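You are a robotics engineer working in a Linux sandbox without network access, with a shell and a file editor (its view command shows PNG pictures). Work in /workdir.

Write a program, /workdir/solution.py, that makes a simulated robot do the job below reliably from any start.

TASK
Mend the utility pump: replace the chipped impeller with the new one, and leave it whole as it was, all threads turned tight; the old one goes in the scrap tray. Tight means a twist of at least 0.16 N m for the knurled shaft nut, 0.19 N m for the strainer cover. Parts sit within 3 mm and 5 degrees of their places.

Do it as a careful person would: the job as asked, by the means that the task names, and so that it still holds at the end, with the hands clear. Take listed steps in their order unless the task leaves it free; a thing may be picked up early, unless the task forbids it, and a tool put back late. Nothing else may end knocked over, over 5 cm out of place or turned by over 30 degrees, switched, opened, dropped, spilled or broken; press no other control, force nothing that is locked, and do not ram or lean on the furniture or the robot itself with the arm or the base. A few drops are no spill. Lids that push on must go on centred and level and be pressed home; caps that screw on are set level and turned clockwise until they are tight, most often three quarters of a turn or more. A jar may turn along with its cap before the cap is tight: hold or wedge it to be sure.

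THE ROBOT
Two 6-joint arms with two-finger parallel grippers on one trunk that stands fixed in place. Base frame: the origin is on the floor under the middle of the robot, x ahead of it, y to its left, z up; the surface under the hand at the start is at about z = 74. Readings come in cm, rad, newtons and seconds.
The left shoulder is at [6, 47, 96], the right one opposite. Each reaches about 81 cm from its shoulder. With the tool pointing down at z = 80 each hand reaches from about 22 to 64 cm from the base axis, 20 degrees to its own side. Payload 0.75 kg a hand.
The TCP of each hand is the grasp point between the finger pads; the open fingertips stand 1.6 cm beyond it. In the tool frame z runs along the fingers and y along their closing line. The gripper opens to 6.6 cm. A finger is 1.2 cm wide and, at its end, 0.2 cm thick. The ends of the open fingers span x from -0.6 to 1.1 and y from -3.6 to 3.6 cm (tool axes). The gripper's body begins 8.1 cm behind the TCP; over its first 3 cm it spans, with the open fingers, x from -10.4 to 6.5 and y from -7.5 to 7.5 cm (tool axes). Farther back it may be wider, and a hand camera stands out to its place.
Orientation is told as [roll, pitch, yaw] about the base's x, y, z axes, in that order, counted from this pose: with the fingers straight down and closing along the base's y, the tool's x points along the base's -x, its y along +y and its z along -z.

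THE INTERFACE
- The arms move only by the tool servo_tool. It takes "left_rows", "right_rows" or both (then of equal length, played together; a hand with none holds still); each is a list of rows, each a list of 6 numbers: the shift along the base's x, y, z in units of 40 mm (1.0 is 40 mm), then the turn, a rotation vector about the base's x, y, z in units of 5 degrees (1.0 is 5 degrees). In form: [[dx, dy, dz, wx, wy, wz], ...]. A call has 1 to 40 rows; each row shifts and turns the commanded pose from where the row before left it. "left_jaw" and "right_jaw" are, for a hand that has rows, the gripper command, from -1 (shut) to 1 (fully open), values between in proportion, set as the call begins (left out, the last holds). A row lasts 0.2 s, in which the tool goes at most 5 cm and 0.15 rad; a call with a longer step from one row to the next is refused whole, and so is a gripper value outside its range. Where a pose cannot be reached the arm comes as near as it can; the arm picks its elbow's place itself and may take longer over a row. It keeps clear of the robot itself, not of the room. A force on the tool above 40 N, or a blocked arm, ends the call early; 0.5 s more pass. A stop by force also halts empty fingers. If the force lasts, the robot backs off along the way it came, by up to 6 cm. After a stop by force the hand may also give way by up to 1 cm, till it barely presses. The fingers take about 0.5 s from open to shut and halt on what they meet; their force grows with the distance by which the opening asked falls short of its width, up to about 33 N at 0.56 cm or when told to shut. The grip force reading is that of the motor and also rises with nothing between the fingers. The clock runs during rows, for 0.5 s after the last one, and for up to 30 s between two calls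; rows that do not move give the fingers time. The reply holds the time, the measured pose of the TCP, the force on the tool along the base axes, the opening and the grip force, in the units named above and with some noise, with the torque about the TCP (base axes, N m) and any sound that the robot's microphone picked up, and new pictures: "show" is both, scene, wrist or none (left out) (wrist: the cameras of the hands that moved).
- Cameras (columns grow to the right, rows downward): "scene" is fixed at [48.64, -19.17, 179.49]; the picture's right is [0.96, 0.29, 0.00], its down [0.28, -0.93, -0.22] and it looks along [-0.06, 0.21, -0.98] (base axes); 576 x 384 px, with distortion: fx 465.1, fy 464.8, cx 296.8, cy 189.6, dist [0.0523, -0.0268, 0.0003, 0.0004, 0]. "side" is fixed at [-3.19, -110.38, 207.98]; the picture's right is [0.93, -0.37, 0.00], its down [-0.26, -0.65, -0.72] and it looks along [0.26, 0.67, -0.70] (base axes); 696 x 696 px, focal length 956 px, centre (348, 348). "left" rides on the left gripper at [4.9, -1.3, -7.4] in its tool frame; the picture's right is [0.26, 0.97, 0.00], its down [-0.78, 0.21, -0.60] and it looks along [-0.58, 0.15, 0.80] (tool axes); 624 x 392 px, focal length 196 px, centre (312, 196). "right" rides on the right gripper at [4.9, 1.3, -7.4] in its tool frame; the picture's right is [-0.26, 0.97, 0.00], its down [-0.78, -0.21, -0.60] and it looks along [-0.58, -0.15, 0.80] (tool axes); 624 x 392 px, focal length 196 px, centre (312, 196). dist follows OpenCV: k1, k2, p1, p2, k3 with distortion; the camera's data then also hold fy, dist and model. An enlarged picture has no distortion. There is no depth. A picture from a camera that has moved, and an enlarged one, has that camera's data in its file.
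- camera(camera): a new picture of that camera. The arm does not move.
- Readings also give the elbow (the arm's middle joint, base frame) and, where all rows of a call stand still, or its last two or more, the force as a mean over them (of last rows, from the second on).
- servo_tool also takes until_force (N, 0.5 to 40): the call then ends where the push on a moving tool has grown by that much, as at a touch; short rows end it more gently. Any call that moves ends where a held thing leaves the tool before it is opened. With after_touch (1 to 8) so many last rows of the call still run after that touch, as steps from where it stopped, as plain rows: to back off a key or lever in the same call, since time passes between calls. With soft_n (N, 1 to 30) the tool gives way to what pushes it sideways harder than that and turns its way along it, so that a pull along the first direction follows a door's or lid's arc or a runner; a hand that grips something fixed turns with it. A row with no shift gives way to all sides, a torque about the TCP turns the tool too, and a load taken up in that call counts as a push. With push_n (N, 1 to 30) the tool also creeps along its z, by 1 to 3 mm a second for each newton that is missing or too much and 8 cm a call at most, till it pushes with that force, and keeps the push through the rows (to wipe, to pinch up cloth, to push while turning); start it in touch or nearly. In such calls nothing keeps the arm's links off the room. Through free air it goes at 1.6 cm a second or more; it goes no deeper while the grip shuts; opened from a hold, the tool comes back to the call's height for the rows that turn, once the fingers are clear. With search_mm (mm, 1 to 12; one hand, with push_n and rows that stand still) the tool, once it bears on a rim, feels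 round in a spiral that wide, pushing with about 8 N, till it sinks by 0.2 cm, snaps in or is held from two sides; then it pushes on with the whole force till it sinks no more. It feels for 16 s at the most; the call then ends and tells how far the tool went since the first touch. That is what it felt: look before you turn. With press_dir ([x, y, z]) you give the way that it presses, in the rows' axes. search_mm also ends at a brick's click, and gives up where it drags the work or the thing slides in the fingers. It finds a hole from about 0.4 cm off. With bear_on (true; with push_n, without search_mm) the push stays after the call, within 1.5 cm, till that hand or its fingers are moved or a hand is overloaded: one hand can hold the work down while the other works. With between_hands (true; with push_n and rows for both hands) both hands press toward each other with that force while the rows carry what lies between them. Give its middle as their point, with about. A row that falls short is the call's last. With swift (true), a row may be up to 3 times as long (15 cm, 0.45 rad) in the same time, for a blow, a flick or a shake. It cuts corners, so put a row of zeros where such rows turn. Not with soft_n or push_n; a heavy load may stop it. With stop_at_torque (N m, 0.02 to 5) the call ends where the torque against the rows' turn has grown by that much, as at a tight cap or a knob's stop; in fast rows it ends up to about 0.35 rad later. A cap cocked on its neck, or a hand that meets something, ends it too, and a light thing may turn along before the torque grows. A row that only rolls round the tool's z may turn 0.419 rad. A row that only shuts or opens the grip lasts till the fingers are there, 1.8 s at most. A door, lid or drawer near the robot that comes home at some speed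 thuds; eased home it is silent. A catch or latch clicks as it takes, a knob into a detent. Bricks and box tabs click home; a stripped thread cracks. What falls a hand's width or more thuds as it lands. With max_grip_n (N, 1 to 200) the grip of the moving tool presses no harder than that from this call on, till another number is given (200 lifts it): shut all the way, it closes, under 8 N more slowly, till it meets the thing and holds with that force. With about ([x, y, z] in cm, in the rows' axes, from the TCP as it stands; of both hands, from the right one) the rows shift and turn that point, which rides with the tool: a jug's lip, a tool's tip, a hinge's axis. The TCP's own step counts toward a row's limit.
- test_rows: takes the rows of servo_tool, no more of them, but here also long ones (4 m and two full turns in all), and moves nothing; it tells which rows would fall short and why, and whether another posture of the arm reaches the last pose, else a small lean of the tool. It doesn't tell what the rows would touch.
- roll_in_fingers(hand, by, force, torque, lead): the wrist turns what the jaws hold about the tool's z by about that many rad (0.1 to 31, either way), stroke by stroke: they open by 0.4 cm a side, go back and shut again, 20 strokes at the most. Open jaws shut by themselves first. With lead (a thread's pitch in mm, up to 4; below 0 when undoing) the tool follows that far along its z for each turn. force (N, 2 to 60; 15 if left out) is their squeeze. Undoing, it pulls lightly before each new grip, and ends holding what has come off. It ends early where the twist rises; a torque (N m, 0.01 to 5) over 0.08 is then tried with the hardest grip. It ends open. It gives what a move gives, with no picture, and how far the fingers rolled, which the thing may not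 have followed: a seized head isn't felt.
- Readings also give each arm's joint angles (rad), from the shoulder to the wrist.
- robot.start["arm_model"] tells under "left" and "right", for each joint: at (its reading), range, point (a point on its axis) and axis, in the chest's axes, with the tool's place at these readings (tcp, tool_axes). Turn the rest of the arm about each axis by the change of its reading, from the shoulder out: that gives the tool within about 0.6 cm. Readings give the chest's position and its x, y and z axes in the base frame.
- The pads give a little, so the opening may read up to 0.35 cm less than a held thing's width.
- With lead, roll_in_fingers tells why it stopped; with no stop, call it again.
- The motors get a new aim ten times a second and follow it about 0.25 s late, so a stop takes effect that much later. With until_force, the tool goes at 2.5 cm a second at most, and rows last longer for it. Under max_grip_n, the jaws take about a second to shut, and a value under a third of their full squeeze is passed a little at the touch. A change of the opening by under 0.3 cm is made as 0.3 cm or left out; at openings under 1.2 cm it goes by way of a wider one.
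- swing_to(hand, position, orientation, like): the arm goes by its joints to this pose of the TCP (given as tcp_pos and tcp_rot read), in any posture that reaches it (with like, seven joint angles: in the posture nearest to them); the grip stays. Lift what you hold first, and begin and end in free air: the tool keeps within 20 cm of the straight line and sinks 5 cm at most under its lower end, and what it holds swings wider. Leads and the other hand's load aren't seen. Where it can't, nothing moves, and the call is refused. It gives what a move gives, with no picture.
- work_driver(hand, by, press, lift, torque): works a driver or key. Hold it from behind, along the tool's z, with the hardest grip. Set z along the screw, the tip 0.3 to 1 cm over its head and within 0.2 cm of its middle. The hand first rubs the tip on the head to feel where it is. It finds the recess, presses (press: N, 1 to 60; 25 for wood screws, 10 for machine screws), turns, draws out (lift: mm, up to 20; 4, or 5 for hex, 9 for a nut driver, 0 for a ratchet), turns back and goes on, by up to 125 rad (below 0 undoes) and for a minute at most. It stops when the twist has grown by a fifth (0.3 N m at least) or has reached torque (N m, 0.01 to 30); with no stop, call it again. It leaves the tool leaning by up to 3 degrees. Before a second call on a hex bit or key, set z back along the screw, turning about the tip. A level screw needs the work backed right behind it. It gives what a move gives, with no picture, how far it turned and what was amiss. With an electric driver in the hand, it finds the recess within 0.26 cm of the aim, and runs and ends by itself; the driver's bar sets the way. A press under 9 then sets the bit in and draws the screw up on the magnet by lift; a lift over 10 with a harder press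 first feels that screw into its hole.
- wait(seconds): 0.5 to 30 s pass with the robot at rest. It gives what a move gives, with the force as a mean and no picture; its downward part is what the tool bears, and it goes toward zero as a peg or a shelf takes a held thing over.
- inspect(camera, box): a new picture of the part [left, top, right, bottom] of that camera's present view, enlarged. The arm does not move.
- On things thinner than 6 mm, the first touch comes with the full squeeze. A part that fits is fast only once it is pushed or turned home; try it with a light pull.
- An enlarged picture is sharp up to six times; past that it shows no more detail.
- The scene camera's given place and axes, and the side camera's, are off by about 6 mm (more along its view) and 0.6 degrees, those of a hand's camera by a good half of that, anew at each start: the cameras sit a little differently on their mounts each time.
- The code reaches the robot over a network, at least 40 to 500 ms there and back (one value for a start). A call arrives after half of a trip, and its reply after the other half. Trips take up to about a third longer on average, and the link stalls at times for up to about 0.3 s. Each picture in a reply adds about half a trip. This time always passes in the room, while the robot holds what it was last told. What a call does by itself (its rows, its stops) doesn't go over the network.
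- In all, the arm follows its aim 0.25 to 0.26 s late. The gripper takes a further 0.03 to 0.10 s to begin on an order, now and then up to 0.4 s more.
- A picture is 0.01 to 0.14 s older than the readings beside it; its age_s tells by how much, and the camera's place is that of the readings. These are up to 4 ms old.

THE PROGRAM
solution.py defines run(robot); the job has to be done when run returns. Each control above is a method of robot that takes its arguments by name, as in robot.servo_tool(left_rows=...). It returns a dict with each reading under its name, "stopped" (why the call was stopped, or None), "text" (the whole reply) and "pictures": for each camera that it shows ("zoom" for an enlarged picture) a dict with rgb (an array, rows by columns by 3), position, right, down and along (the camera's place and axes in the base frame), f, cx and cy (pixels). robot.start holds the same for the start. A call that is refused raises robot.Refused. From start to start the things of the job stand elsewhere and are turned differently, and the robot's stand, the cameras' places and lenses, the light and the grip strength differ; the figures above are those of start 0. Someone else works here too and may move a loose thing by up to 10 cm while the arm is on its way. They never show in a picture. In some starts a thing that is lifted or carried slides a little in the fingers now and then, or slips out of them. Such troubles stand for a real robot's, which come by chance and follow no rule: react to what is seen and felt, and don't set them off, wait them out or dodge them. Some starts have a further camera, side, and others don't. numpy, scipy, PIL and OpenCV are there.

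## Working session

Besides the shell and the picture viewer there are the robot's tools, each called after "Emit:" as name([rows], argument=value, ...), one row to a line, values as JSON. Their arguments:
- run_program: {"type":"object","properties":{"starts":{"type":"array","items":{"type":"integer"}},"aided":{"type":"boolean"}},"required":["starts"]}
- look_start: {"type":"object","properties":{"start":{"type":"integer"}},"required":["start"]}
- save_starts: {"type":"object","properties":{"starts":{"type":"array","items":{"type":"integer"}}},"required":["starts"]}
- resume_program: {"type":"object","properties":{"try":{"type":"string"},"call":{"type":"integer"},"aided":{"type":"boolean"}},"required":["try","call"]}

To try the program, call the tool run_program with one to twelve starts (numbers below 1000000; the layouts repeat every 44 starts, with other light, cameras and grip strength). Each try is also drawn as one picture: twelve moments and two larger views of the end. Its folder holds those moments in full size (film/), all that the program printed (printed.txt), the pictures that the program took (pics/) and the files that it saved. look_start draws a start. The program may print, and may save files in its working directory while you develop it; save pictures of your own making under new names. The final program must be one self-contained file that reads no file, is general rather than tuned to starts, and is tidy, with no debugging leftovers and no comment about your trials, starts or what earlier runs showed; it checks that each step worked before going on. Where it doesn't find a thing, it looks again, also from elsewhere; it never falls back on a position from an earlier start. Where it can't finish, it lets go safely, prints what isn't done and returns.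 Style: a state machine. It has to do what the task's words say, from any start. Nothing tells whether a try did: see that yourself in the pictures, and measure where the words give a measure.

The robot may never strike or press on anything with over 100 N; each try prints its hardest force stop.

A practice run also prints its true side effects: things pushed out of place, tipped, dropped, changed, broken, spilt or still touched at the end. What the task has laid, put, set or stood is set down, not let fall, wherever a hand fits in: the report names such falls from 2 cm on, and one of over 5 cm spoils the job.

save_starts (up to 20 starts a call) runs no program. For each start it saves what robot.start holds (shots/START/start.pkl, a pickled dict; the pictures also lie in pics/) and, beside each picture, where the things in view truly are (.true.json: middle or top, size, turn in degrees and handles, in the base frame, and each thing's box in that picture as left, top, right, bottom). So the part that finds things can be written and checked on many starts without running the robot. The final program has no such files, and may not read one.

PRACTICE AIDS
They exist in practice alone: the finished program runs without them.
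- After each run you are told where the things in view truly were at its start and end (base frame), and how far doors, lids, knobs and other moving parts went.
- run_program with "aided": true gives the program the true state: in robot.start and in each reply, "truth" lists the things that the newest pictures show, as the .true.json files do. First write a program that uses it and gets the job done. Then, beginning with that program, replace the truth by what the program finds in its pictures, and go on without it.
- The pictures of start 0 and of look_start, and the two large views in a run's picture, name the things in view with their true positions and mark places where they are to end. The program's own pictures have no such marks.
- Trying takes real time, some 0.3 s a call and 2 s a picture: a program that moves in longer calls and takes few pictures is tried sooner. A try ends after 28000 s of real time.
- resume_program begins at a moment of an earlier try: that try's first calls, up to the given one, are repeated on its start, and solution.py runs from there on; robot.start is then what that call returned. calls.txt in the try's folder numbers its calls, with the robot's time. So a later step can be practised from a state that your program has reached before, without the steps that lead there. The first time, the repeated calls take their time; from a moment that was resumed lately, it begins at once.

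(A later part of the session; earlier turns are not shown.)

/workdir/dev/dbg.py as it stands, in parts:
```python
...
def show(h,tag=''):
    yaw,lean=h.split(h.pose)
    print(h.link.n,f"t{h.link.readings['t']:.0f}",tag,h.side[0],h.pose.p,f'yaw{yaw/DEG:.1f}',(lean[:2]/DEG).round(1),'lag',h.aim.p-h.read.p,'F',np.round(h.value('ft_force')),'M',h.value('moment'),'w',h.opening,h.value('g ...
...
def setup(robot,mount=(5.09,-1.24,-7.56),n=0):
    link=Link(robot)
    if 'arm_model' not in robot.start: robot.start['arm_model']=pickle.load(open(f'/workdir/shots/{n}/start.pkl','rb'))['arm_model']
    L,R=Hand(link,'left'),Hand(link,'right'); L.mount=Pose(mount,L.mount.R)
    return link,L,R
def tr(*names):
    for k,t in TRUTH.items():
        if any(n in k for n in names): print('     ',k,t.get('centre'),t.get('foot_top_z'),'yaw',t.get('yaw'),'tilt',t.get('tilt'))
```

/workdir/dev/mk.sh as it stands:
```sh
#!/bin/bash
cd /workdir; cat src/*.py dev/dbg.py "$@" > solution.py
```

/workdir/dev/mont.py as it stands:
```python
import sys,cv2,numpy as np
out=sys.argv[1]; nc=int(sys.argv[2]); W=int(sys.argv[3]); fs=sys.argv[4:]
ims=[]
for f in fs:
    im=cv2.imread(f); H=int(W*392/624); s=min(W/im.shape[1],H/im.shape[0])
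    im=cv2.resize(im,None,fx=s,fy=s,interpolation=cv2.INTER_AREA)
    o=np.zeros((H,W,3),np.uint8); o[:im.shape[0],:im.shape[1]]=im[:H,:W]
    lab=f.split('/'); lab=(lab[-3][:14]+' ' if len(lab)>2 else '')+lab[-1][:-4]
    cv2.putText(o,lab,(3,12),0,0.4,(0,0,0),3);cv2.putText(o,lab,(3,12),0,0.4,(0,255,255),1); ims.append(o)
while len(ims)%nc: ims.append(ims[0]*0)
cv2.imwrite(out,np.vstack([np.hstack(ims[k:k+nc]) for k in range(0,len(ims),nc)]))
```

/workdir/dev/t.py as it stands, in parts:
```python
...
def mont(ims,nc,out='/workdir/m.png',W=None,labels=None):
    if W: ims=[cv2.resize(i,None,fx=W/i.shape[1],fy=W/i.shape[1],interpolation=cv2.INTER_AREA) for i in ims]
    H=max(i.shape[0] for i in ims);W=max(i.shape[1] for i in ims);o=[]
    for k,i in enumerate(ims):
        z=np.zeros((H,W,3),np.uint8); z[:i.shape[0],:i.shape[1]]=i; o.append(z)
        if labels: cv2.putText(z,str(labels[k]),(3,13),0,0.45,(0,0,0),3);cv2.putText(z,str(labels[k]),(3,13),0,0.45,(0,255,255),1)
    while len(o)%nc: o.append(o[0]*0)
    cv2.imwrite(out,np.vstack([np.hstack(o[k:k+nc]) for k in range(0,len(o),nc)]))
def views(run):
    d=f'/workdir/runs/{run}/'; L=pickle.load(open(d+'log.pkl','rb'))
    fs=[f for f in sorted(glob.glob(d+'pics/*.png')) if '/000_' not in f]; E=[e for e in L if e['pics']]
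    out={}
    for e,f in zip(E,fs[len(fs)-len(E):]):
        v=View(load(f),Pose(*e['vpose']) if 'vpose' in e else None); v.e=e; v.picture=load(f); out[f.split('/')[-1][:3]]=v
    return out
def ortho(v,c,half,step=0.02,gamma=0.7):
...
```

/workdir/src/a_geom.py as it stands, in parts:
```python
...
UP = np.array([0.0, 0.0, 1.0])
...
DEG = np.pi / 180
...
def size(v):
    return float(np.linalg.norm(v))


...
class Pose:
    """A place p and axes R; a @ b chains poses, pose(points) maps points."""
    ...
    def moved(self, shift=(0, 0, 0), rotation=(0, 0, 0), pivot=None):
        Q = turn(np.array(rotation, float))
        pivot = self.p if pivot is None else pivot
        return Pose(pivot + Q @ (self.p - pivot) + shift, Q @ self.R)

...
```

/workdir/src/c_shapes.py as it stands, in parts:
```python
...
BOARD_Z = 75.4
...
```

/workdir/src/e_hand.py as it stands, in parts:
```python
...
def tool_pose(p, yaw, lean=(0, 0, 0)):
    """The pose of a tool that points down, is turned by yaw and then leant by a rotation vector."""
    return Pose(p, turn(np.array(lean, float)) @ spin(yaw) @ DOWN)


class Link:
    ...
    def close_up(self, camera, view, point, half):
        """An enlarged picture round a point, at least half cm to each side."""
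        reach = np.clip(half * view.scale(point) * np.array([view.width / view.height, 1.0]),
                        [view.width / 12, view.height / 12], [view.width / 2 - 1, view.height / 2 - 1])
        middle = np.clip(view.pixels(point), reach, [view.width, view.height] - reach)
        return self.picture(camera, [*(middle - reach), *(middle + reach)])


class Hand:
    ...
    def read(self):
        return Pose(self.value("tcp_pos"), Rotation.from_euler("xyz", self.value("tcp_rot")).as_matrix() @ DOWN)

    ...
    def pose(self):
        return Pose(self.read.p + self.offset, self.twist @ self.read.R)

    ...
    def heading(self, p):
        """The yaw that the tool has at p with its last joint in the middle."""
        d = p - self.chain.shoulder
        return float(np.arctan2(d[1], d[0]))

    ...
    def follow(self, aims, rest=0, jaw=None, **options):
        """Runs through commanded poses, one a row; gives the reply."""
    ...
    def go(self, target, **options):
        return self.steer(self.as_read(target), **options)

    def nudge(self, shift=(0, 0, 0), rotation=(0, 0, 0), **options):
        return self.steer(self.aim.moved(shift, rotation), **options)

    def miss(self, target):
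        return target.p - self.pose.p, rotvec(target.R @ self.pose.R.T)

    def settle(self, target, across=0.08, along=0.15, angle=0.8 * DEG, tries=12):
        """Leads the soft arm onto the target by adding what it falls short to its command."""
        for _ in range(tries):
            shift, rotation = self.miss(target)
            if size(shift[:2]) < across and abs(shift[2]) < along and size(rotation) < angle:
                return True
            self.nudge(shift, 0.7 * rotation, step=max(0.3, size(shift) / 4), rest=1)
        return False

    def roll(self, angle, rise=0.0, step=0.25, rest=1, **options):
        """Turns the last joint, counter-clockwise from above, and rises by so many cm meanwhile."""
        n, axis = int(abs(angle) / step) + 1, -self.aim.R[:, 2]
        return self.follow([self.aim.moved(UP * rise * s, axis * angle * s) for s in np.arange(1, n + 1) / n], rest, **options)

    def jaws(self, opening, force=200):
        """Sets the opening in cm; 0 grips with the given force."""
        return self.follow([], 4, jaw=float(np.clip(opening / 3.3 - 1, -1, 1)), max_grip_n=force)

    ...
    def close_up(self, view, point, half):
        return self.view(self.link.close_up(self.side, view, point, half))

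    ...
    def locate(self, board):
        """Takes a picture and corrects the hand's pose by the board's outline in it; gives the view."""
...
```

```bash
cd /workdir; cut -c1-170 runs/012_start0/printed.txt | grep -v "repair board" | head -90; ls runs/012_start0/pics | grep zoom.png; tail -3 runs/012_start0/calls.txt
```

```text
11 t276 set l [38.47  9.89 91.84] yaw-206.5 [-0.1  0.2] lag [0.38 0.1  0.14] F [-8.  9. -0.] M [-0.14, -0.05, 0.01] w 3.59 0.0 
12 t278 grip l [38.49  9.99 91.85] yaw-206.5 [0.2 0.3] lag [ 0.36 -0.    0.13] F [-7.  9.  0.] M [-0.12, -0.12, -0.03] w 2.15 32.9 
      knurled shaft nut [38.5, 10.0, 90.6] [90.0, 91.2] yaw 89.0 tilt 0
15 t281  l [38.47  9.84 91.92] yaw-128.1 [2.  0.6] lag [0.38 0.15 0.59] F [-9. 10. -4.] M [-0.42, -0.18, -0.13] w 2.11 33.0 
      knurled shaft nut [38.5, 10.0, 90.6] [90.0, 91.2] yaw 162.0 tilt 0
16 t283  l [38.57  9.89 91.96] yaw-49.6 [2.5 1.2] lag [0.28 0.1  0.58] F [-6.  8. -6.] M [-0.38, -0.15, -0.21] w 2.07 32.5 
      knurled shaft nut [38.5, 10.0, 90.6] [90.0, 91.2] yaw -122.0 tilt 0
17 t285  l [38.62  9.99 91.98] yaw28.5 [1.5 2.7] lag [ 0.23 -0.    0.6 ] F [-0.  1. -2.] M [-0.31, -0.27, -0.15] w 2.11 33.1 
      knurled shaft nut [38.5, 10.0, 90.7] [90.1, 91.3] yaw -44.0 tilt 0
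18 t287  l [38.57 10.03 92.01] yaw107.6 [0.5 2. ] lag [ 0.28 -0.04  0.6 ] F [ 1.  1. -0.] M [-0.1, 0.03, -0.1] w 2.07 33.0 
      knurled shaft nut [38.5, 10.0, 90.7] [90.1, 91.3] yaw 36.0 tilt 0
19 t289 pull l [38.54  9.99 92.02] yaw107.6 [0.5 2. ] lag [ 0.31 -0.    1.19] F [-3.  5. -7.] M [-0.18, -0.16, -0.11] w 2.07 33.2 
      knurled shaft nut [38.5, 10.0, 90.7] [90.1, 91.3] yaw 36.0 tilt 0
      utility pump [40.0, 10.0, 83.0] [75.4, 90.5] yaw -88.0 tilt 0
      knurled shaft nut [38.5, 10.0, 90.7] [90.1, 91.3] yaw 36.0 tilt 0
34 t310 set l [38.41  9.92 91.89] yaw-206.5 [-0.3 -0. ] lag [0.23 0.4  0.89] F [  8. -11.  -0.] M [0.11, -0.04, 0.04] w 3.59 0.2 
35 t311 grip l [38.38 10.02 91.88] yaw-206.4 [-0.   0.2] lag [0.26 0.3  0.9 ] F [-0. -2. -0.] M [-0.13, -0.21, -0.1] w 2.15 32.5 
      knurled shaft nut [38.5, 10.0, 90.7] [90.1, 91.3] yaw 36.0 tilt 0
38 t314  l [38.39 10.1  92.2 ] yaw-127.9 [ 1.3 -0. ] lag [0.25 0.22 1.11] F [ -5.   8. -14.] M [-0.39, -0.23, -0.15] w 2.11 33.0 
      knurled shaft nut [38.5, 10.2, 90.8] [90.2, 91.4] yaw 122.0 tilt 1
39 t316  l [38.44 10.19 92.29] yaw-49.8 [2.1 1.4] lag [0.2  0.13 1.06] F [ -2.   4. -11.] M [-0.05, -0.05, -0.15] w 2.11 33.1 
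      knurled shaft nut [38.4, 10.3, 90.9] [90.3, 91.5] yaw -160.0 tilt 1
40 t318  l [38.45 10.02 92.25] yaw28.5 [0.8 2.4] lag [0.19 0.3  1.13] F [ 5. -5. -9.] M [0.05, -0.12, -0.16] w 2.11 32.6 
      knurled shaft nut [38.4, 10.0, 90.8] [90.2, 91.4] yaw -80.0 tilt 0
41 t320  l [38.51 10.06 92.27] yaw107.4 [-0.2  1.6] lag [0.13 0.26 1.14] F [ 10. -12.  -4.] M [0.03, 0.15, -0.11] w 2.07 33.4 
      knurled shaft nut [38.5, 10.0, 90.8] [90.2, 91.4] yaw -1.0 tilt 0
42 t322 pull l [38.48 10.09 92.29] yaw107.4 [-0.2  1.6] lag [0.16 0.23 1.72] F [  5.  -6. -14.] M [-0.3, -0.3, -0.08] w 2.07 33.4 
      knurled shaft nut [38.5, 10.0, 90.8] [90.2, 91.4] yaw -1.0 tilt 0
      utility pump [40.0, 10.0, 83.0] [75.4, 90.6] yaw -89.0 tilt 0
      knurled shaft nut [38.5, 10.0, 90.8] [90.2, 91.4] yaw -1.0 tilt 0
52 t338 set l [38.43 10.04 91.97] yaw-206.4 [0.2 0.2] lag [ 0.44  0.2  -0.04] F [-6.  9. -1.] M [-0.02, -0.13, 0.05] w 3.59 0.1 
53 t340 grip l [38.44 10.05 91.97] yaw-206.4 [0.2 0.2] lag [ 0.43  0.19 -0.04] F [-5.  6. -1.] M [0.02, -0.11, -0.16] w 2.15 33.3 
      knurled shaft nut [38.5, 10.0, 90.8] [90.2, 91.4] yaw -1.0 tilt 0
56 t343  l [38.45  9.96 92.03] yaw-128.0 [1.8 0. ] lag [0.42 0.28 0.43] F [-6.  5. -6.] M [-0.23, -0.08, -0.11] w 2.15 32.6 
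      knurled shaft nut [38.5, 10.0, 90.8] [90.2, 91.4] yaw 79.0 tilt 0
57 t345  l [38.53  9.94 92.05] yaw-49.8 [2.3 1.4] lag [0.34 0.3  0.44] F [-7.  8. -6.] M [-0.28, -0.16, -0.17] w 2.15 33.2 
      knurled shaft nut [38.5, 10.0, 90.9] [90.3, 91.5] yaw 158.0 tilt 0
58 t347  l [38.6  10.02 92.07] yaw28.9 [1.4 2.6] lag [0.27 0.22 0.46] F [ 1.  0. -2.] M [-0.07, -0.22, -0.17] w 2.15 33.9 
      knurled shaft nut [38.5, 10.0, 90.9] [90.3, 91.5] yaw -122.0 tilt 0
59 t349  l [38.53 10.   92.11] yaw107.6 [0.3 2. ] lag [0.34 0.24 0.45] F [ 3. -5. -0.] M [-0.04, 0.04, -0.1] w 2.11 33.7 
      knurled shaft nut [38.5, 10.0, 90.9] [90.3, 91.5] yaw -39.0 tilt 1
60 t350 pull l [38.55 10.08 92.27] yaw107.6 [0.4 2.1] lag [0.32 0.16 0.89] F [-1.  0. -5.] M [-0.16, 0.01, -0.04] w 2.11 33.1 
      knurled shaft nut [38.5, 10.0, 91.0] [90.4, 91.7] yaw -39.0 tilt 2
      utility pump [40.0, 10.0, 83.0] [75.4, 90.5] yaw -89.0 tilt 0
      knurled shaft nut [38.5, 10.0, 90.9] [90.3, 91.5] yaw -39.0 tilt 0
78 t375 set l [38.48  9.92 92.13] yaw-206.3 [0.  0.2] lag [0.25 0.36 0.09] F [ 2. -3.  1.] M [0.0, -0.06, 0.11] w 3.59 0.0 
79 t377 grip l [38.53  9.98 92.13] yaw-206.2 [0.  0.2] lag [0.2  0.3  0.09] F [ 4. -6.  2.] M [0.17, 0.02, 0.1] w 2.18 32.8 
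      knurled shaft nut [38.5, 10.0, 90.9] [90.3, 91.5] yaw -39.0 tilt 0
82 t380  l [38.63 10.23 92.95] yaw-128.2 [ 1.7 -0.1] lag [ 0.1   0.05 -0.2 ] F [-5.  7. -1.] M [0.08, 0.07, -0.11] w 2.18 33.2 
      knurled shaft nut [38.6, 10.3, 91.7] [91.1, 92.4] yaw 39.0 tilt 2
83 t382  l [38.38  9.97 93.04] yaw-49.8 [2.2 1.5] lag [ 0.35  0.31 -0.25] F [-2.  3.  1.] M [0.09, 0.08, -0.09] w 2.18 32.9 
      knurled shaft nut [38.3, 10.0, 91.8] [91.2, 92.5] yaw 117.0 tilt 3
84 t384  l [38.42  9.89 92.7 ] yaw28.4 [0.9 2.5] lag [0.31 0.39 0.12] F [ 6. -7.  2.] M [0.1, 0.06, -0.1] w 2.18 33.4 
      knurled shaft nut [38.3, 9.9, 91.5] [90.8, 92.2] yaw -164.0 tilt 3
85 t386  l [38.56  9.94 92.17] yaw107.4 [0.1 1.9] lag [0.17 0.34 0.68] F [ 8. -9. -2.] M [-0.07, 0.07, -0.06] w 2.11 32.6 
      knurled shaft nut [38.5, 10.0, 91.0] [90.4, 91.7] yaw -68.0 tilt 2
86 t388 pull l [38.41 10.18 92.58] yaw107.3 [0.4 2.1] lag [0.32 0.1  0.87] F [ 2. -4. -4.] M [-0.13, 0.0, -0.09] w 2.11 33.2 
      knurled shaft nut [38.3, 10.2, 91.4] [90.7, 92.1] yaw -68.0 tilt 2
      utility pump [40.0, 10.0, 83.0] [75.4, 90.5] yaw -89.0 tilt 0
      knurled shaft nut [38.5, 10.0, 90.9] [90.3, 91.5] yaw -68.0 tilt 0
98 t405 set l [38.44  9.86 92.31] yaw-206.4 [ 0. -0.] lag [0.19 0.01 0.83] F [ 4. -5. -3.] M [0.11, -0.01, 0.05] w 3.63 0.0 
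99 t407 grip l [38.5   9.93 92.34] yaw-206.3 [-0.  -0.1] lag [ 0.13 -0.06  0.8 ] F [ 4. -5. -0.] M [0.1, -0.01, -0.03] w 2.11 33.1 
      knurled shaft nut [38.5, 10.0, 90.9] [90.3, 91.5] yaw -66.0 tilt 0
102 t410  l [38.62  9.97 93.63] yaw-128.0 [ 1.2 -0.7] lag [ 0.01 -0.1   0.05] F [-4.  7. -3.] M [-0.14, -0.01, -0.09] w 2.11 33.0 
      knurled shaft nut [38.6, 10.0, 92.2] [91.5, 92.8] yaw 12.0 tilt 2
103 t412  l [38.4   9.74 94.04] yaw-49.9 [1.4 0.6] lag [ 0.23  0.13 -0.33] F [-6.  6. -1.] M [0.14, 0.0, -0.08] w 2.11 32.8 
      knurled shaft nut [38.4, 9.8, 92.6] [92.0, 93.3] yaw 90.0 tilt 2
104 t414  l [38.44  9.46 93.97] yaw28.1 [-0.2  1.6] lag [ 0.19  0.41 -0.23] F [ 3. -3.  2.] M [0.14, -0.01, -0.16] w 2.11 33.5 
      knurled shaft nut [38.4, 9.5, 92.6] [92.0, 93.2] yaw 168.0 tilt 2
105 t416  l [38.4   9.51 93.32] yaw107.3 [-0.9  0.9] lag [0.23 0.36 0.46] F [ 8. -9. -2.] M [-0.08, 0.01, -0.09] w 2.11 32.9 
      knurled shaft nut [38.4, 9.5, 91.9] [91.3, 92.5] yaw -113.0 tilt 1
106 t417 pull l [38.21  9.76 93.52] yaw107.3 [-0.4  1.3] lag [0.42 0.11 0.86] F [ 1. -2. -5.] M [-0.15, -0.05, -0.04] w 2.11 32.7 
      knurled shaft nut [38.1, 9.8, 92.1] [91.5, 92.8] yaw -113.0 tilt 2
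      utility pump [40.0, 10.0, 83.0] [75.4, 90.5] yaw -89.0 tilt 0
107 t420  l [38.32  9.61 96.32] yaw107.3 [-0.4  1.3] lag [0.31 0.26 1.06] F [ 1. -1. -5.] M [-0.1, -0.01, 0.0] w 2.11 32.9 
      knurled shaft nut [38.2, 9.6, 94.9] [94.3, 95.6] yaw -113.0 tilt 2
114 t428  l [30.35 18.84 80.64] yaw0.2 [1.4 1. ] lag [ 0.13  0.19 -1.25] F [ 1. -0.  3.] M [0.04, 0.09, 0.02] w 2.11 33.3 
116 t432 down l [30.34 18.88 77.38] yaw-0.0 [1.5 1.1] lag [0. 0. 0.] F [0. 1. 2.] M [-0.11, 0.01, -0.03] w 2.11 33.0 stopped in row 16 (left hand): the force on the tool 
      knurled shaft nut [30.4, 18.7, 76.0] [75.4, 76.7] yaw 141.0 tilt 2
117 t434  l [30.35 18.88 77.38] yaw-0.0 [1.5 1. ] lag [-0.01  0.    0.  ] F [0. 0. 0.] M [-0.03, 0.02, 0.03] w 4.0 0.0 
      knurled shaft nut [30.4, 18.7, 76.0] [75.4, 76.6] yaw 141.0 tilt 0
211_zoom.png
236_zoom.png
256_zoom.png
284_zoom.png
305_zoom.png
315_zoom.png
321_zoom.png
327_zoom.png
331_zoom.png
284 440.2 s servo_tool
285 440.2 s camera
286 440.4 s inspect
```

```bash
cd /workdir; d=runs/012_start0/pics; python dev/mont.py m.png 3 520 $d/211_zoom.png $d/284_zoom.png $d/315_zoom.png $d/321_zoom.png $d/327_zoom.png $d/331_zoom.png
```

```text
(no output)
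```

View /workdir/m.png

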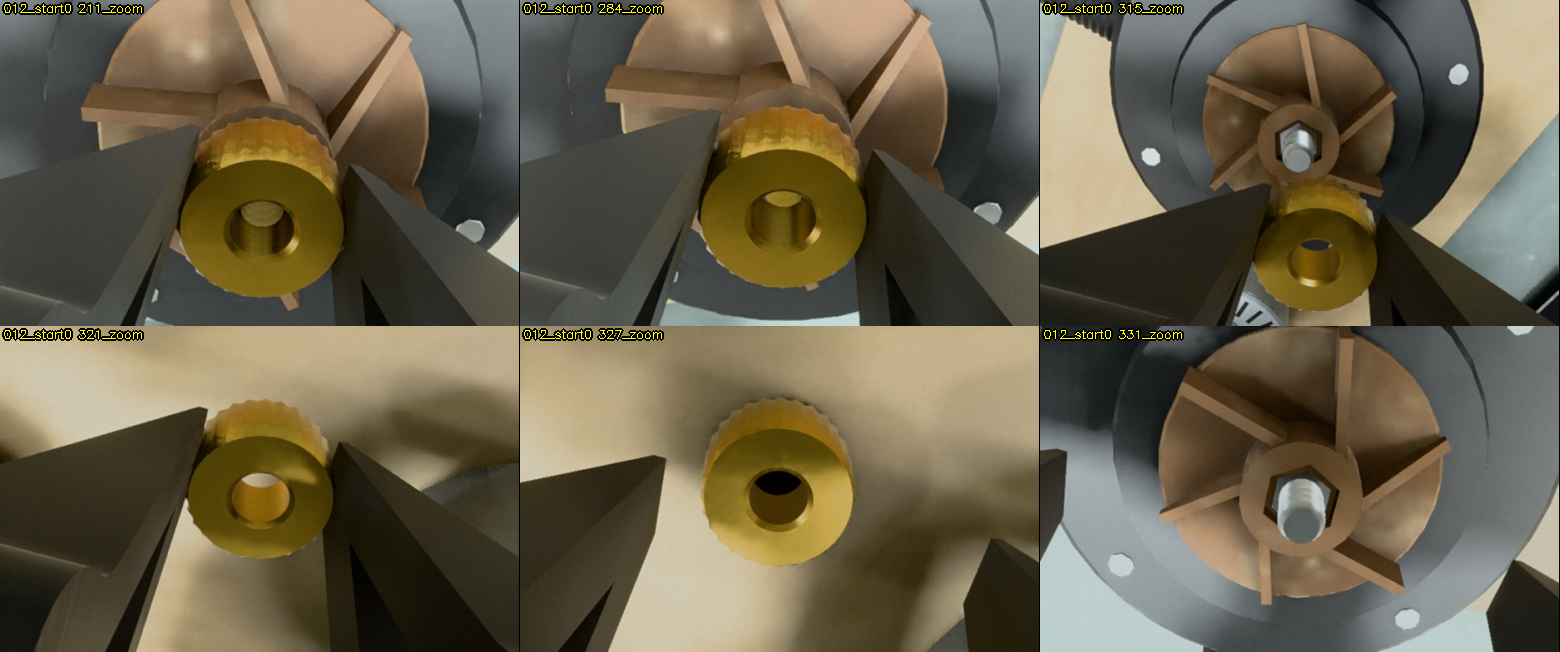

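```bash
cd /workdir
cat > dev/a11.py <<'EOF'
exec(open('/workdir/dev/t.py').read())
V=views('012_start0'); print(list(V))
ims=[]
for k in ['331','315']:
    v=V[k]
    for z in (89.35,88.4):
        ims.append(ortho(v,np.array([38.5,10,z]),3.9,0.01))
mont(ims,2)
EOF
python dev/a11.py
```

```text
['200', '203', '206', '211', '225', '236', '250', '256', '269', '284', '297', '305', '314', '315', '318', '320', '321', '326', '327', '330', '331']
```

View /workdir/m.png

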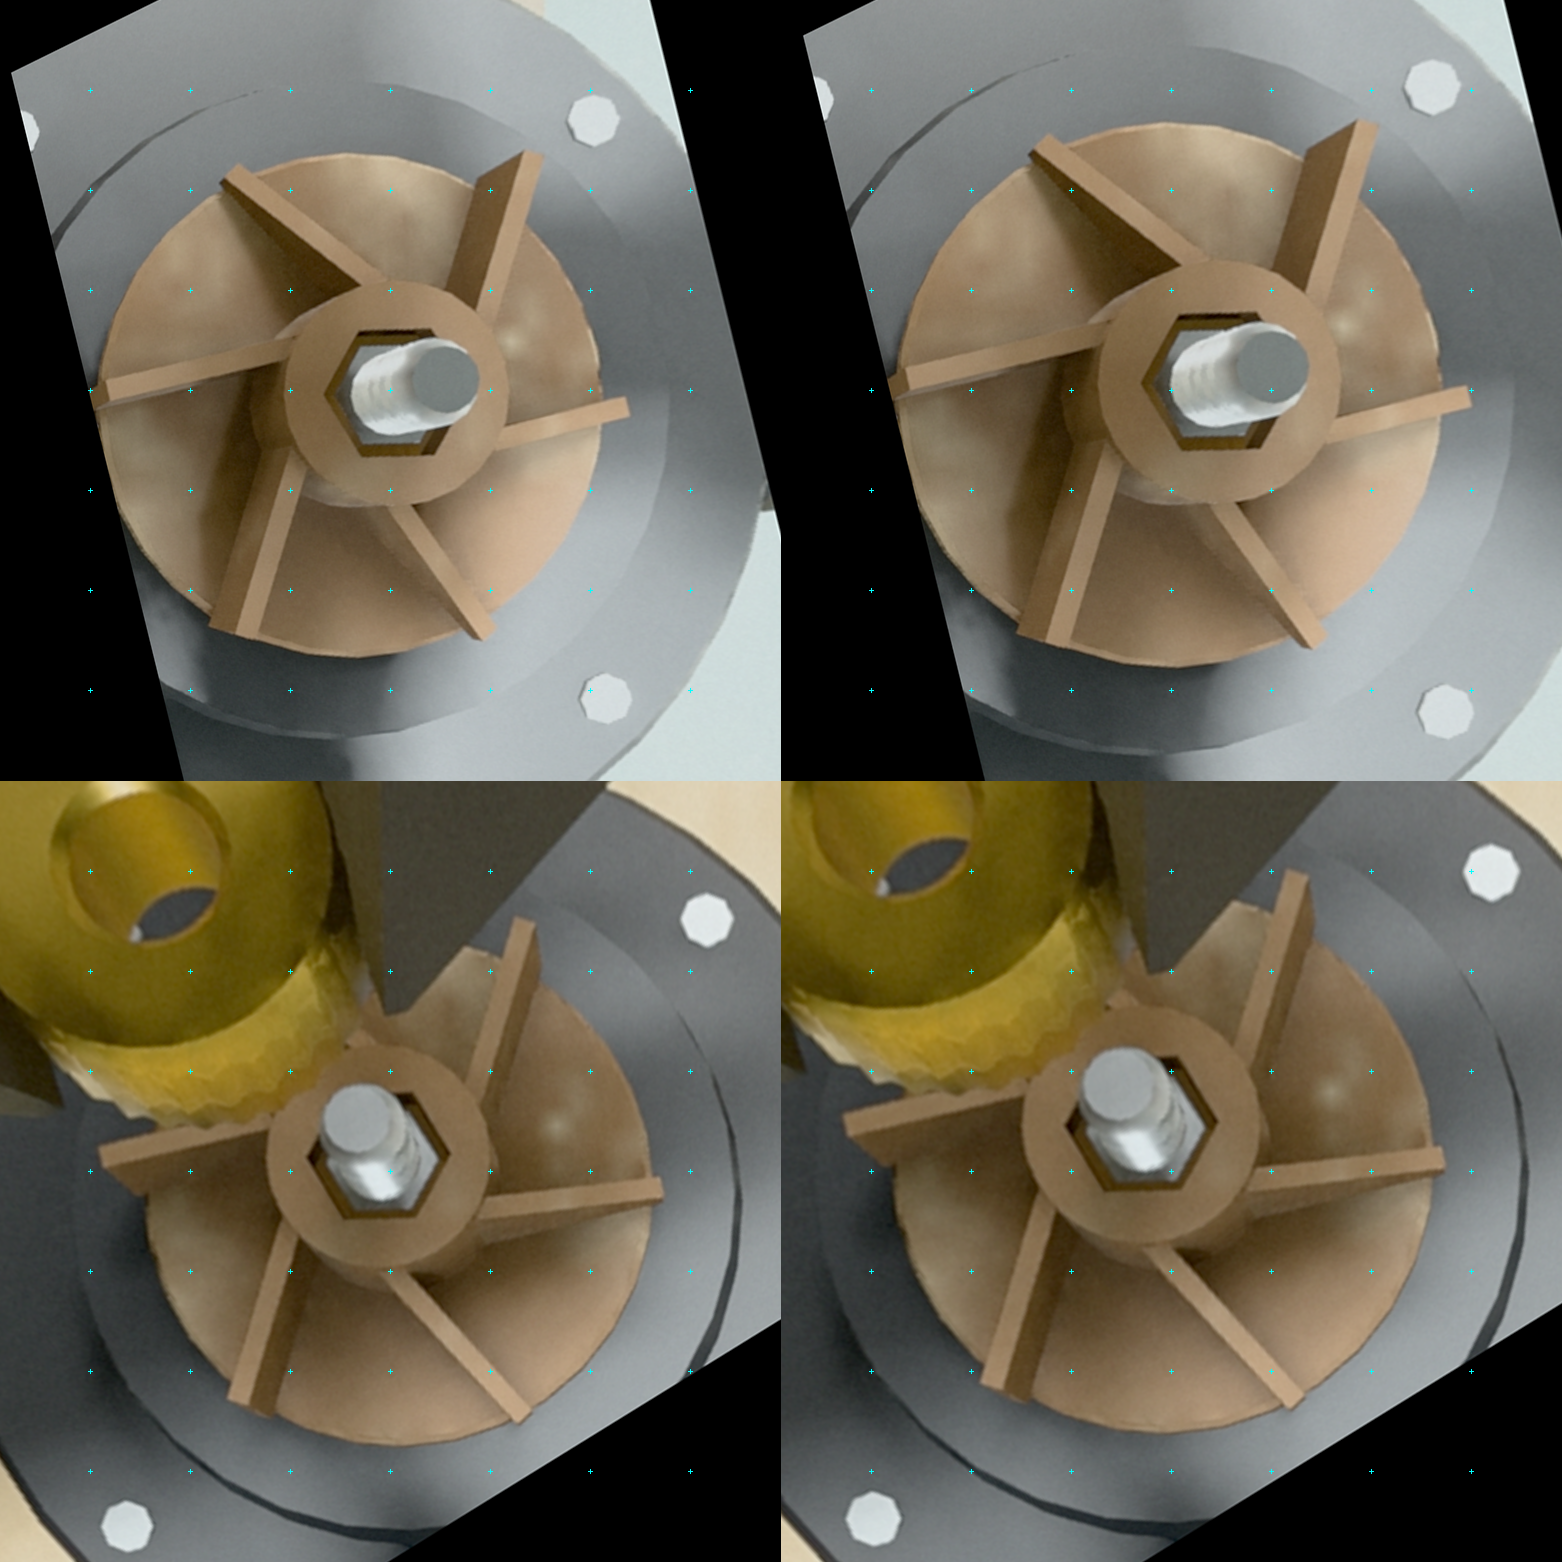

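```bash
cd /workdir
cat > dev/e10.py <<'EOF'
@dev
def run(robot):
    link,h,R=setup(robot)
    rng=np.random.default_rng(0)
    h.nudge([0,0,2]); p0=h.read.p.copy()
    def err(t): return (t-h.read.p)*10
    def pr(es): print('  ',' | '.join('%.1f %.1f %.1f'%tuple(e) for e in es))
    for gain in (1.0,0.7):
      print('gain',gain)
      for k in range(4):
        t=p0+rng.uniform(-0.5,0.5,3); es=[err(t)]
        for i in range(9):
            h.nudge(gain*(t-h.read.p),step=0.3,rest=1); es.append(err(t))
            if size(es[-1][:2])<0.4: break
        pr(es)
    print('dither')
    def dither(shift,amp=0.9,n=32,per=4):
        c=h.aim.moved(shift); hd=h.heading(c.p); rad=np.array([np.cos(hd),np.sin(hd),0]); tan=np.array([-rad[1],rad[0],0])
        aims=[]
        for i in range(n):
            a=amp*(1-i/n); ph=2*np.pi*i/per
            aims.append(c.moved(a*(0.5*np.sin(ph)*tan+0.3*np.sin(ph)*rad+np.cos(ph)*UP)))
        h.follow(aims+[c],1)
    for k in range(4):
        t=p0+rng.uniform(-0.5,0.5,3); es=[err(t)]
        for i in range(4):
            dither(t-h.read.p); es.append(err(t))
        pr(es); show(h)
    print('descend with feedback')
    for k in range(4):
        h.nudge([*rng.uniform(-0.5,0.5,2),p0[2]+3-h.read.p[2]]); t=p0+rng.uniform(-0.3,0.3,3); es=[err(t)]
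        for i in range(10):
            d=t-h.read.p; h.nudge([*(0.8*d[:2]),-0.45],step=0.25,rest=1); es.append(err(t))
        pr(es)
EOF
dev/mk.sh dev/e10.py
```

```text
(no output)
```

Emit:
resume_program(try="012_start0", call=286, aided=true)

```text
start 0: the program ran to its end; ended at 682 s after 122 calls; force stops 0; side effects: none; picture: runs/013_start0/film.png
truly, at the start (base frame, cm): new impeller middle [31.0, -2.5, 76.9], turned -90.0 degrees; strainer cover middle [38.5, 10.0, 90.3], turned -90.0 degrees; scrap tray inside top [63.9, -21.5, 74.4], turned -91.0 degrees; utility pump middle [40.0, 10.0, 83.0], turned -90.0 degrees; pump repair board middle [36.5, 10.0, 75.5], turned -90.0 degrees; leaflet middle [65.4, 8.5, 87.3], turned -80.0 degrees
truly, at the end (base frame, cm): new impeller middle [31.0, -2.5, 76.9], turned -90.0 degrees; knurled shaft nut middle [30.4, 18.7, 76.0], turned 141.0 degrees; strainer cover middle [34.6, 26.2, 78.5], turned -166.0 degrees; chipped impeller middle [38.5, 10.0, 88.9], turned -89.0 degrees; scrap tray inside top [63.9, -21.5, 74.4], turned -91.0 degrees; utility pump middle [40.0, 10.0, 83.0], turned -89.0 degrees; pump repair board middle [36.5, 10.0, 75.5], turned -90.0 degrees; leaflet middle [65.4, 8.5, 87.3], turned -80.0 degrees; scrap tray middle [63.9, -21.5, 75.3], turned -91.0 degrees
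.1 0.0 | 0.5 0.6 2.9
   -5.7 6.0 11.6 | -1.1 0.9 7.1 | 1.8 -2.4 2.0 | -0.1 -0.4 -4.4
   5.8 -1.2 -8.1 | 3.6 1.4 -6.8 | -0.3 3.1 -3.7 | -1.1 0.8 1.4 | -0.7 -0.4 3.3 | 0.7 -1.9 3.7 | 0.5 -1.5 0.0 | -0.5 -0.6 -3.0 | -1.3 0.3 -2.8 | -1.4 0.8 -0.9
   1.9 1.7 -6.3 | 2.1 1.3 -0.6 | 2.4 1.0 0.0 | 0.1 -0.8 0.3 | -0.1 -0.8 0.9 | 0.1 -1.1 1.1 | -0.8 -0.5 0.0 | -0.9 -0.4 0.0 | -0.9 -0.3 0.0 | -0.7 -0.4 0.0
gain 0.7
   -1.5 -8.3 7.3 | -0.6 -4.1 2.3 | 1.1 -1.1 0.5 | 0.5 0.0 0.8 | 0.3 0.3 0.3 | -0.3 0.8 -0.2 | -0.3 0.9 -0.2 | -0.3 0.9 -0.1 | -0.6 1.2 -0.1 | -0.7 1.4 0.2
   -7.5 9.7 -1.7 | -1.5 2.9 8.3 | 0.3 0.6 2.9 | 0.7 -0.1 2.6 | 1.6 -0.8 2.3 | 0.9 -0.3 -1.0 | 0.3 -0.6 -1.6 | 0.1 -0.6 -1.9 | -1.0 0.8 -1.9 | -1.3 1.2 -2.0
   -0.1 -3.2 -7.1 | -1.0 -2.2 -6.3 | -1.5 -1.6 -4.7 | -0.3 -0.7 -1.7 | -0.1 -0.9 -0.2 | 0.3 -0.6 -0.1 | 1.4 -0.4 0.1 | 1.5 0.0 1.0 | 1.1 0.5 1.2 | 0.6 0.7 0.3
   -1.2 3.2 6.5 | -0.3 2.2 6.1 | 0.7 0.8 5.5 | 0.0 0.4 3.0 | 0.1 0.1 1.6
dither
   5.1 -2.8 5.1 | -3.0 -1.0 -8.0 | 0.6 -0.1 1.3 | -0.8 0.5 -0.6 | 1.0 0.8 1.8
66 t539  l [38.33  8.7  95.27] yaw-3.5 [ 0.1 -2.3] lag [-0.24  0.2   0.22] F [ 5. -6.  2.] M [0.08, 0.08, 0.03] w 6.59 0.1 
   4.6 3.9 -1.7 | -1.1 -0.5 -1.2 | 1.0 -0.0 0.5 | -0.2 -0.1 -1.6 | -1.0 -0.0 -0.4
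70 t568  l [38.89  9.09 95.14] yaw-3.4 [-0.1 -2.5] lag [-0.36  0.12 -0.04] F [ 1. -3.  1.] M [0.08, 0.02, 0.06] w 6.59 0.1 
   -3.9 -3.0 -5.5 | 0.8 0.3 0.7 | 1.1 -1.1 0.1 | -0.6 0.6 -1.8 | -0.0 -0.6 2.5
74 t598  l [38.5   8.85 94.34] yaw-3.4 [ 0.2 -2.2] lag [-0.24  0.04  0.09] F [-4.  5. -2.] M [-0.11, -0.06, -0.04] w 6.59 0.0 
   0.3 0.8 4.2 | -1.2 1.1 0.0 | 1.4 -0.3 2.6 | -0.4 -0.9 -0.6 | -0.8 1.1 -2.7
78 t628  l [38.61  8.82 95.03] yaw-3.4 [-0.  -2.4] lag [-0.33  0.12  0.02] F [ 5. -6.  2.] M [0.05, 0.05, -0.01] w 6.59 0.0 
descend with feedback
   2.5 -3.4 -19.3 | 0.4 -1.2 -23.2 | -1.1 0.4 -23.3 | -1.7 0.8 -19.2 | -1.0 -0.3 -13.5 | -0.4 -0.5 -8.0 | -0.3 -0.9 -4.1 | -1.2 0.6 -3.4 | 0.4 -1.4 3.5 | -0.3 -0.3 5.2 | 0.0 -0.9 9.9
   -0.5 -3.6 -12.1 | -0.3 -0.4 -13.5 | -1.8 1.4 -13.6 | -0.6 0.7 -7.0 | -0.1 0.4 -2.2 | 0.3 -0.1 3.2 | 0.6 -0.4 5.0 | 0.3 0.0 7.2 | 0.4 0.1 11.6 | -0.1 0.5 13.0 | -0.7 1.2 15.7
   0.9 0.6 -12.9 | 0.1 1.5 -12.1 | 0.7 1.0 -6.2 | 1.2 0.2 -2.2 | 0.7 0.6 0.5 | 0.3 0.9 3.1 | 0.7 0.3 7.3 | -0.1 0.9 8.3 | 0.4 -0.3 13.6 | -0.2 -0.1 15.9 | -0.4 0.1 18.4
   4.1 -9.3 -17.0 | -1.1 -3.4 -24.5 | -2.0 -2.2 -22.2 | -3.1 0.3 -20.5 | 0.2 1.2 -13.8 | 0.6 0.8 -9.5 | 0.6 0.9 -5.5 | 0.9 0.3 -1.5 | 0.8 0.6 1.7 | 0.4 0.5 6.9 | 0.5 0.5 11.5
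```

```bash
cd /workdir; cat runs/013_start0/printed.txt
```

```text
gain 1.0
   1.4 -2.3 -4.6 | 0.1 -1.1 -5.6 | -1.1 0.5 -1.6 | -1.9 1.2 -0.5 | -0.6 -0.5 3.5 | 0.9 -1.6 3.5 | -0.2 -0.5 -3.2 | -1.0 0.8 -3.2 | -0.1 1.1 0.0 | 0.5 0.6 2.9
   -5.7 6.0 11.6 | -1.1 0.9 7.1 | 1.8 -2.4 2.0 | -0.1 -0.4 -4.4
   5.8 -1.2 -8.1 | 3.6 1.4 -6.8 | -0.3 3.1 -3.7 | -1.1 0.8 1.4 | -0.7 -0.4 3.3 | 0.7 -1.9 3.7 | 0.5 -1.5 0.0 | -0.5 -0.6 -3.0 | -1.3 0.3 -2.8 | -1.4 0.8 -0.9
   1.9 1.7 -6.3 | 2.1 1.3 -0.6 | 2.4 1.0 0.0 | 0.1 -0.8 0.3 | -0.1 -0.8 0.9 | 0.1 -1.1 1.1 | -0.8 -0.5 0.0 | -0.9 -0.4 0.0 | -0.9 -0.3 0.0 | -0.7 -0.4 0.0
gain 0.7
   -1.5 -8.3 7.3 | -0.6 -4.1 2.3 | 1.1 -1.1 0.5 | 0.5 0.0 0.8 | 0.3 0.3 0.3 | -0.3 0.8 -0.2 | -0.3 0.9 -0.2 | -0.3 0.9 -0.1 | -0.6 1.2 -0.1 | -0.7 1.4 0.2
   -7.5 9.7 -1.7 | -1.5 2.9 8.3 | 0.3 0.6 2.9 | 0.7 -0.1 2.6 | 1.6 -0.8 2.3 | 0.9 -0.3 -1.0 | 0.3 -0.6 -1.6 | 0.1 -0.6 -1.9 | -1.0 0.8 -1.9 | -1.3 1.2 -2.0
   -0.1 -3.2 -7.1 | -1.0 -2.2 -6.3 | -1.5 -1.6 -4.7 | -0.3 -0.7 -1.7 | -0.1 -0.9 -0.2 | 0.3 -0.6 -0.1 | 1.4 -0.4 0.1 | 1.5 0.0 1.0 | 1.1 0.5 1.2 | 0.6 0.7 0.3
   -1.2 3.2 6.5 | -0.3 2.2 6.1 | 0.7 0.8 5.5 | 0.0 0.4 3.0 | 0.1 0.1 1.6
dither
   5.1 -2.8 5.1 | -3.0 -1.0 -8.0 | 0.6 -0.1 1.3 | -0.8 0.5 -0.6 | 1.0 0.8 1.8
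66 t539  l [38.33  8.7  95.27] yaw-3.5 [ 0.1 -2.3] lag [-0.24  0.2   0.22] F [ 5. -6.  2.] M [0.08, 0.08, 0.03] w 6.59 0.1 
   4.6 3.9 -1.7 | -1.1 -0.5 -1.2 | 1.0 -0.0 0.5 | -0.2 -0.1 -1.6 | -1.0 -0.0 -0.4
70 t568  l [38.89  9.09 95.14] yaw-3.4 [-0.1 -2.5] lag [-0.36  0.12 -0.04] F [ 1. -3.  1.] M [0.08, 0.02, 0.06] w 6.59 0.1 
   -3.9 -3.0 -5.5 | 0.8 0.3 0.7 | 1.1 -1.1 0.1 | -0.6 0.6 -1.8 | -0.0 -0.6 2.5
74 t598  l [38.5   8.85 94.34] yaw-3.4 [ 0.2 -2.2] lag [-0.24  0.04  0.09] F [-4.  5. -2.] M [-0.11, -0.06, -0.04] w 6.59 0.0 
   0.3 0.8 4.2 | -1.2 1.1 0.0 | 1.4 -0.3 2.6 | -0.4 -0.9 -0.6 | -0.8 1.1 -2.7
78 t628  l [38.61  8.82 95.03] yaw-3.4 [-0.  -2.4] lag [-0.33  0.12  0.02] F [ 5. -6.  2.] M [0.05, 0.05, -0.01] w 6.59 0.0 
descend with feedback
   2.5 -3.4 -19.3 | 0.4 -1.2 -23.2 | -1.1 0.4 -23.3 | -1.7 0.8 -19.2 | -1.0 -0.3 -13.5 | -0.4 -0.5 -8.0 | -0.3 -0.9 -4.1 | -1.2 0.6 -3.4 | 0.4 -1.4 3.5 | -0.3 -0.3 5.2 | 0.0 -0.9 9.9
   -0.5 -3.6 -12.1 | -0.3 -0.4 -13.5 | -1.8 1.4 -13.6 | -0.6 0.7 -7.0 | -0.1 0.4 -2.2 | 0.3 -0.1 3.2 | 0.6 -0.4 5.0 | 0.3 0.0 7.2 | 0.4 0.1 11.6 | -0.1 0.5 13.0 | -0.7 1.2 15.7
   0.9 0.6 -12.9 | 0.1 1.5 -12.1 | 0.7 1.0 -6.2 | 1.2 0.2 -2.2 | 0.7 0.6 0.5 | 0.3 0.9 3.1 | 0.7 0.3 7.3 | -0.1 0.9 8.3 | 0.4 -0.3 13.6 | -0.2 -0.1 15.9 | -0.4 0.1 18.4
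   4.1 -9.3 -17.0 | -1.1 -3.4 -24.5 | -2.0 -2.2 -22.2 | -3.1 0.3 -20.5 | 0.2 1.2 -13.8 | 0.6 0.8 -9.5 | 0.6 0.9 -5.5 | 0.9 0.3 -1.5 | 0.8 0.6 1.7 | 0.4 0.5 6.9 | 0.5 0.5 11.5
```

```bash
cd /workdir
python - <<'EOF'
import re
s=open('/workdir/src/e_hand.py').read()
a=s.index('    def settle('); b=s.index('    def roll(')
s=s[:a]+'''    def level(self, target, angle=0.8 * DEG):
        """Leads the soft wrist into the target's orientation."""
        for _ in range(6):
            shift, rotation = self.miss(target)
            if size(rotation) < angle:
                break
            self.nudge(0.7 * shift, 0.8 * rotation, step=1.0, rest=1)

    def settle(self, target, across=0.08, along=0.2, tries=16):
        """Leads the soft arm onto the target's place by adding what it falls short to its command."""
        for _ in range(tries):
            shift = target.p - self.pose.p
            if size(shift[:2]) < across and abs(shift[2]) < along:
                return True
            dz = np.clip(0.7 * shift[2], -1.0, 1.0) if abs(shift[2]) > 0.7 * along else 0.0
            self.nudge([*(0.8 * shift[:2]), dz], step=0.3, rest=1)
        return False

'''+s[b:]
open('/workdir/src/e_hand.py','w').write(s)
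EOF
cat > dev/e11.py <<'EOF'
@dev
def run(robot):
    link,h,R=setup(robot)
    board=Pose([36.5,10,BOARD_Z]); ax=np.array([38.5,10,0]); at=lambda z,yaw,d=(0,0): tool_pose([ax[0]+d[0],ax[1]+d[1],z],yaw)
    y0=-29*DEG
    h.nudge([0,0,4]); h.go(at(98,y0)); h.locate(board); h.go(at(94,y0)); h.level(at(94,y0)); h.locate(board)
    h.settle(at(91.6,y0)); v=h.locate(board); show(h,'over'); h.jaws(6.3); h.settle(at(89.95,y0),0.1,0.15); show(h,'set'); v=h.locate(board); h.close_up(v,np.r_[ax[:2],89],3.2)
    h.jaws(0,20); show(h,'grip'); tr('chipped'); v=h.locate(board); h.close_up(v,np.r_[ax[:2],89],3.2)
    for a in (4,4,4,-12,-4,-4,-4,12):
        h.roll(a*DEG); show(h,'roll'); tr('chipped','utility')
    h.nudge([0,0,2],step=0.25); show(h,'lift'); tr('chipped'); h.nudge([0,0,3],step=0.5); show(h,'lift'); tr('chipped')
    v=h.locate(board); h.close_up(v,np.r_[ax[:2],91],4)
    for d,dy in (((0,0),0),((0.15,0),0),((0,0.3),0),((-0.3,0),0),((0,0),6),((0,0),-12),((0.0,-0.45),0)):
        T=at(94,y0+dy*DEG,d); h.go(T); h.level(T); h.locate(board); h.settle(at(92.7,y0+dy*DEG,d)); show(h,f'over {d} {dy}'); tr('chipped')
        h.nudge([0,0,-3.6],step=0.2,until_force=6); show(h,'down'); tr('chipped')
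        h.nudge([0,0,-0.6],step=0.2); show(h,'push'); tr('chipped')
        h.nudge([0,0,5.5],step=0.4)
    T=tool_pose(board([4,-14,20]),y0); h.go(T); h.locate(board); show(h)
EOF
dev/mk.sh dev/e11.py
```

```text
(no output)
```

Emit:
resume_program(try="012_start0", call=286, aided=true)

```text
start 0: the program ran to its end; ended at 587 s after 113 calls; force stops 0; side effects: none; picture: runs/014_start0/film.png
truly, at the start (base frame, cm): new impeller middle [31.0, -2.5, 76.9], turned -90.0 degrees; strainer cover middle [38.5, 10.0, 90.3], turned -90.0 degrees; scrap tray inside top [63.9, -21.5, 74.4], turned -91.0 degrees; utility pump middle [40.0, 10.0, 83.0], turned -90.0 degrees; pump repair board middle [36.5, 10.0, 75.5], turned -90.0 degrees; leaflet middle [65.4, 8.5, 87.3], turned -80.0 degrees
truly, at the end (base frame, cm): new impeller middle [31.0, -2.5, 76.9], turned -90.0 degrees; knurled shaft nut middle [30.4, 18.7, 76.0], turned 141.0 degrees; strainer cover middle [34.6, 26.2, 78.5], turned -166.0 degrees; chipped impeller middle [53.7, -4.1, 74.7], turned -19.0 degrees; scrap tray inside top [63.9, -21.5, 74.4], turned -91.0 degrees; utility pump middle [40.0, 10.0, 83.0], turned -89.0 degrees; pump repair board middle [36.5, 10.0, 75.5], turned -90.0 degrees; leaflet middle [65.4, 8.5, 87.3], turned -80.0 degrees; scrap tray middle [63.9, -21.5, 75.3], turned -91.0 degrees
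   chipped impeller [53.7, -4.1, 74.7] [74.0, 75.3] yaw -19.0 tilt 0
92 t552 over (0, 0) 6 l [38.47 10.04 92.83] yaw-23.0 [0.1 0.1] lag [ 0.07  0.2  -0.34] F [ 2. -2.  3.] M [0.03, 0.1, -0.09] w 0.0 25.4 
      chipped impeller [53.7, -4.1, 74.7] [74.0, 75.3] yaw -19.0 tilt 0
93 t554 down l [38.44 10.11 92.24] yaw-22.9 [0.1 0.1] lag [0. 0. 0.] F [-4.  4. -2.] M [-0.07, -0.01, 0.06] w 0.0 25.6 stopped in row 7 (left hand): the force on the tool changed by as much as was asked; the commanded pose now lies on the row's line, as far along as the tool got
      chipped impeller [53.7, -4.1, 74.7] [74.0, 75.3] yaw -19.0 tilt 0
94 t556 push l [38.49 10.08 92.23] yaw-22.6 [0.1 0. ] lag [-0.05  0.03 -0.59] F [ 0. -1.  4.] M [0.11, 0.16, -0.09] w 0.0 25.4 
      chipped impeller [53.7, -4.1, 74.7] [74.0, 75.3] yaw -19.0 tilt 0
100 t565 over (0, 0) -12 l [38.5   9.97 92.88] yaw-40.7 [-0.3  0.1] lag [-0.05  0.2  -0.51] F [ 1. -1.  4.] M [0.03, 0.11, 0.15] w 0.0 25.5 
      chipped impeller [53.7, -4.1, 74.7] [74.0, 75.3] yaw -19.0 tilt 0
101 t567 down l [38.44 10.08 92.2 ] yaw-40.7 [-0.1  0.2] lag [0. 0. 0.] F [-4.  3. -2.] M [-0.14, -0.01, 0.07] w 0.0 25.9 stopped in row 7 (left hand): the force on the tool changed by as much as was asked; the commanded pose now lies on the row's line, as far along as the tool got
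      chipped impeller [53.7, -4.1, 74.7] [74.0, 75.3] yaw -19.0 tilt 0
102 t569 push l [38.44 10.09 92.19] yaw-40.7 [-0.1  0.2] lag [ 0.   -0.01 -0.59] F [ 4. -6.  7.] M [0.14, 0.17, 0.05] w 0.0 26.2 
      chipped impeller [53.7, -4.1, 74.7] [74.0, 75.3] yaw -19.0 tilt 0
108 t578 over (0.0, -0.45) 0 l [38.54  9.5  92.77] yaw-29.0 [-0.1 -0.4] lag [-0.39 -0.23 -0.61] F [0. 0. 3.] M [0.06, 0.1, -0.1] w 0.0 25.6 
      chipped impeller [53.7, -4.1, 74.7] [74.0, 75.3] yaw -19.0 tilt 0
109 t580 down l [38.47  9.58 92.21] yaw-29.2 [ 0.1 -0.2] lag [0. 0. 0.] F [-1.  1.  0.] M [-0.14, -0.03, -0.07] w 0.0 25.2 stopped in row 6 (left hand): the force on the tool changed by as much as was asked; the commanded pose now lies on the row's line, as far along as the tool got
      chipped impeller [53.7, -4.1, 74.7] [74.0, 75.3] yaw -19.0 tilt 0
110 t581 push l [38.5   9.56 92.2 ] yaw-29.2 [ 0.  -0.4] lag [-0.03  0.02 -0.59] F [ 3. -2.  6.] M [0.15, 0.24, -0.08] w 0.0 26.1 
      chipped impeller [53.7, -4.1, 74.7] [74.0, 75.3] yaw -19.0 tilt 0
113 t587  l [39.94  0.92 95.97] yaw-29.9 [ 0.8 -0.3] lag [ 0.67 -4.87 -0.64] F [-7. 11. -2.] M [-0.09, -0.01, -0.11] w 0.0 26.0
```

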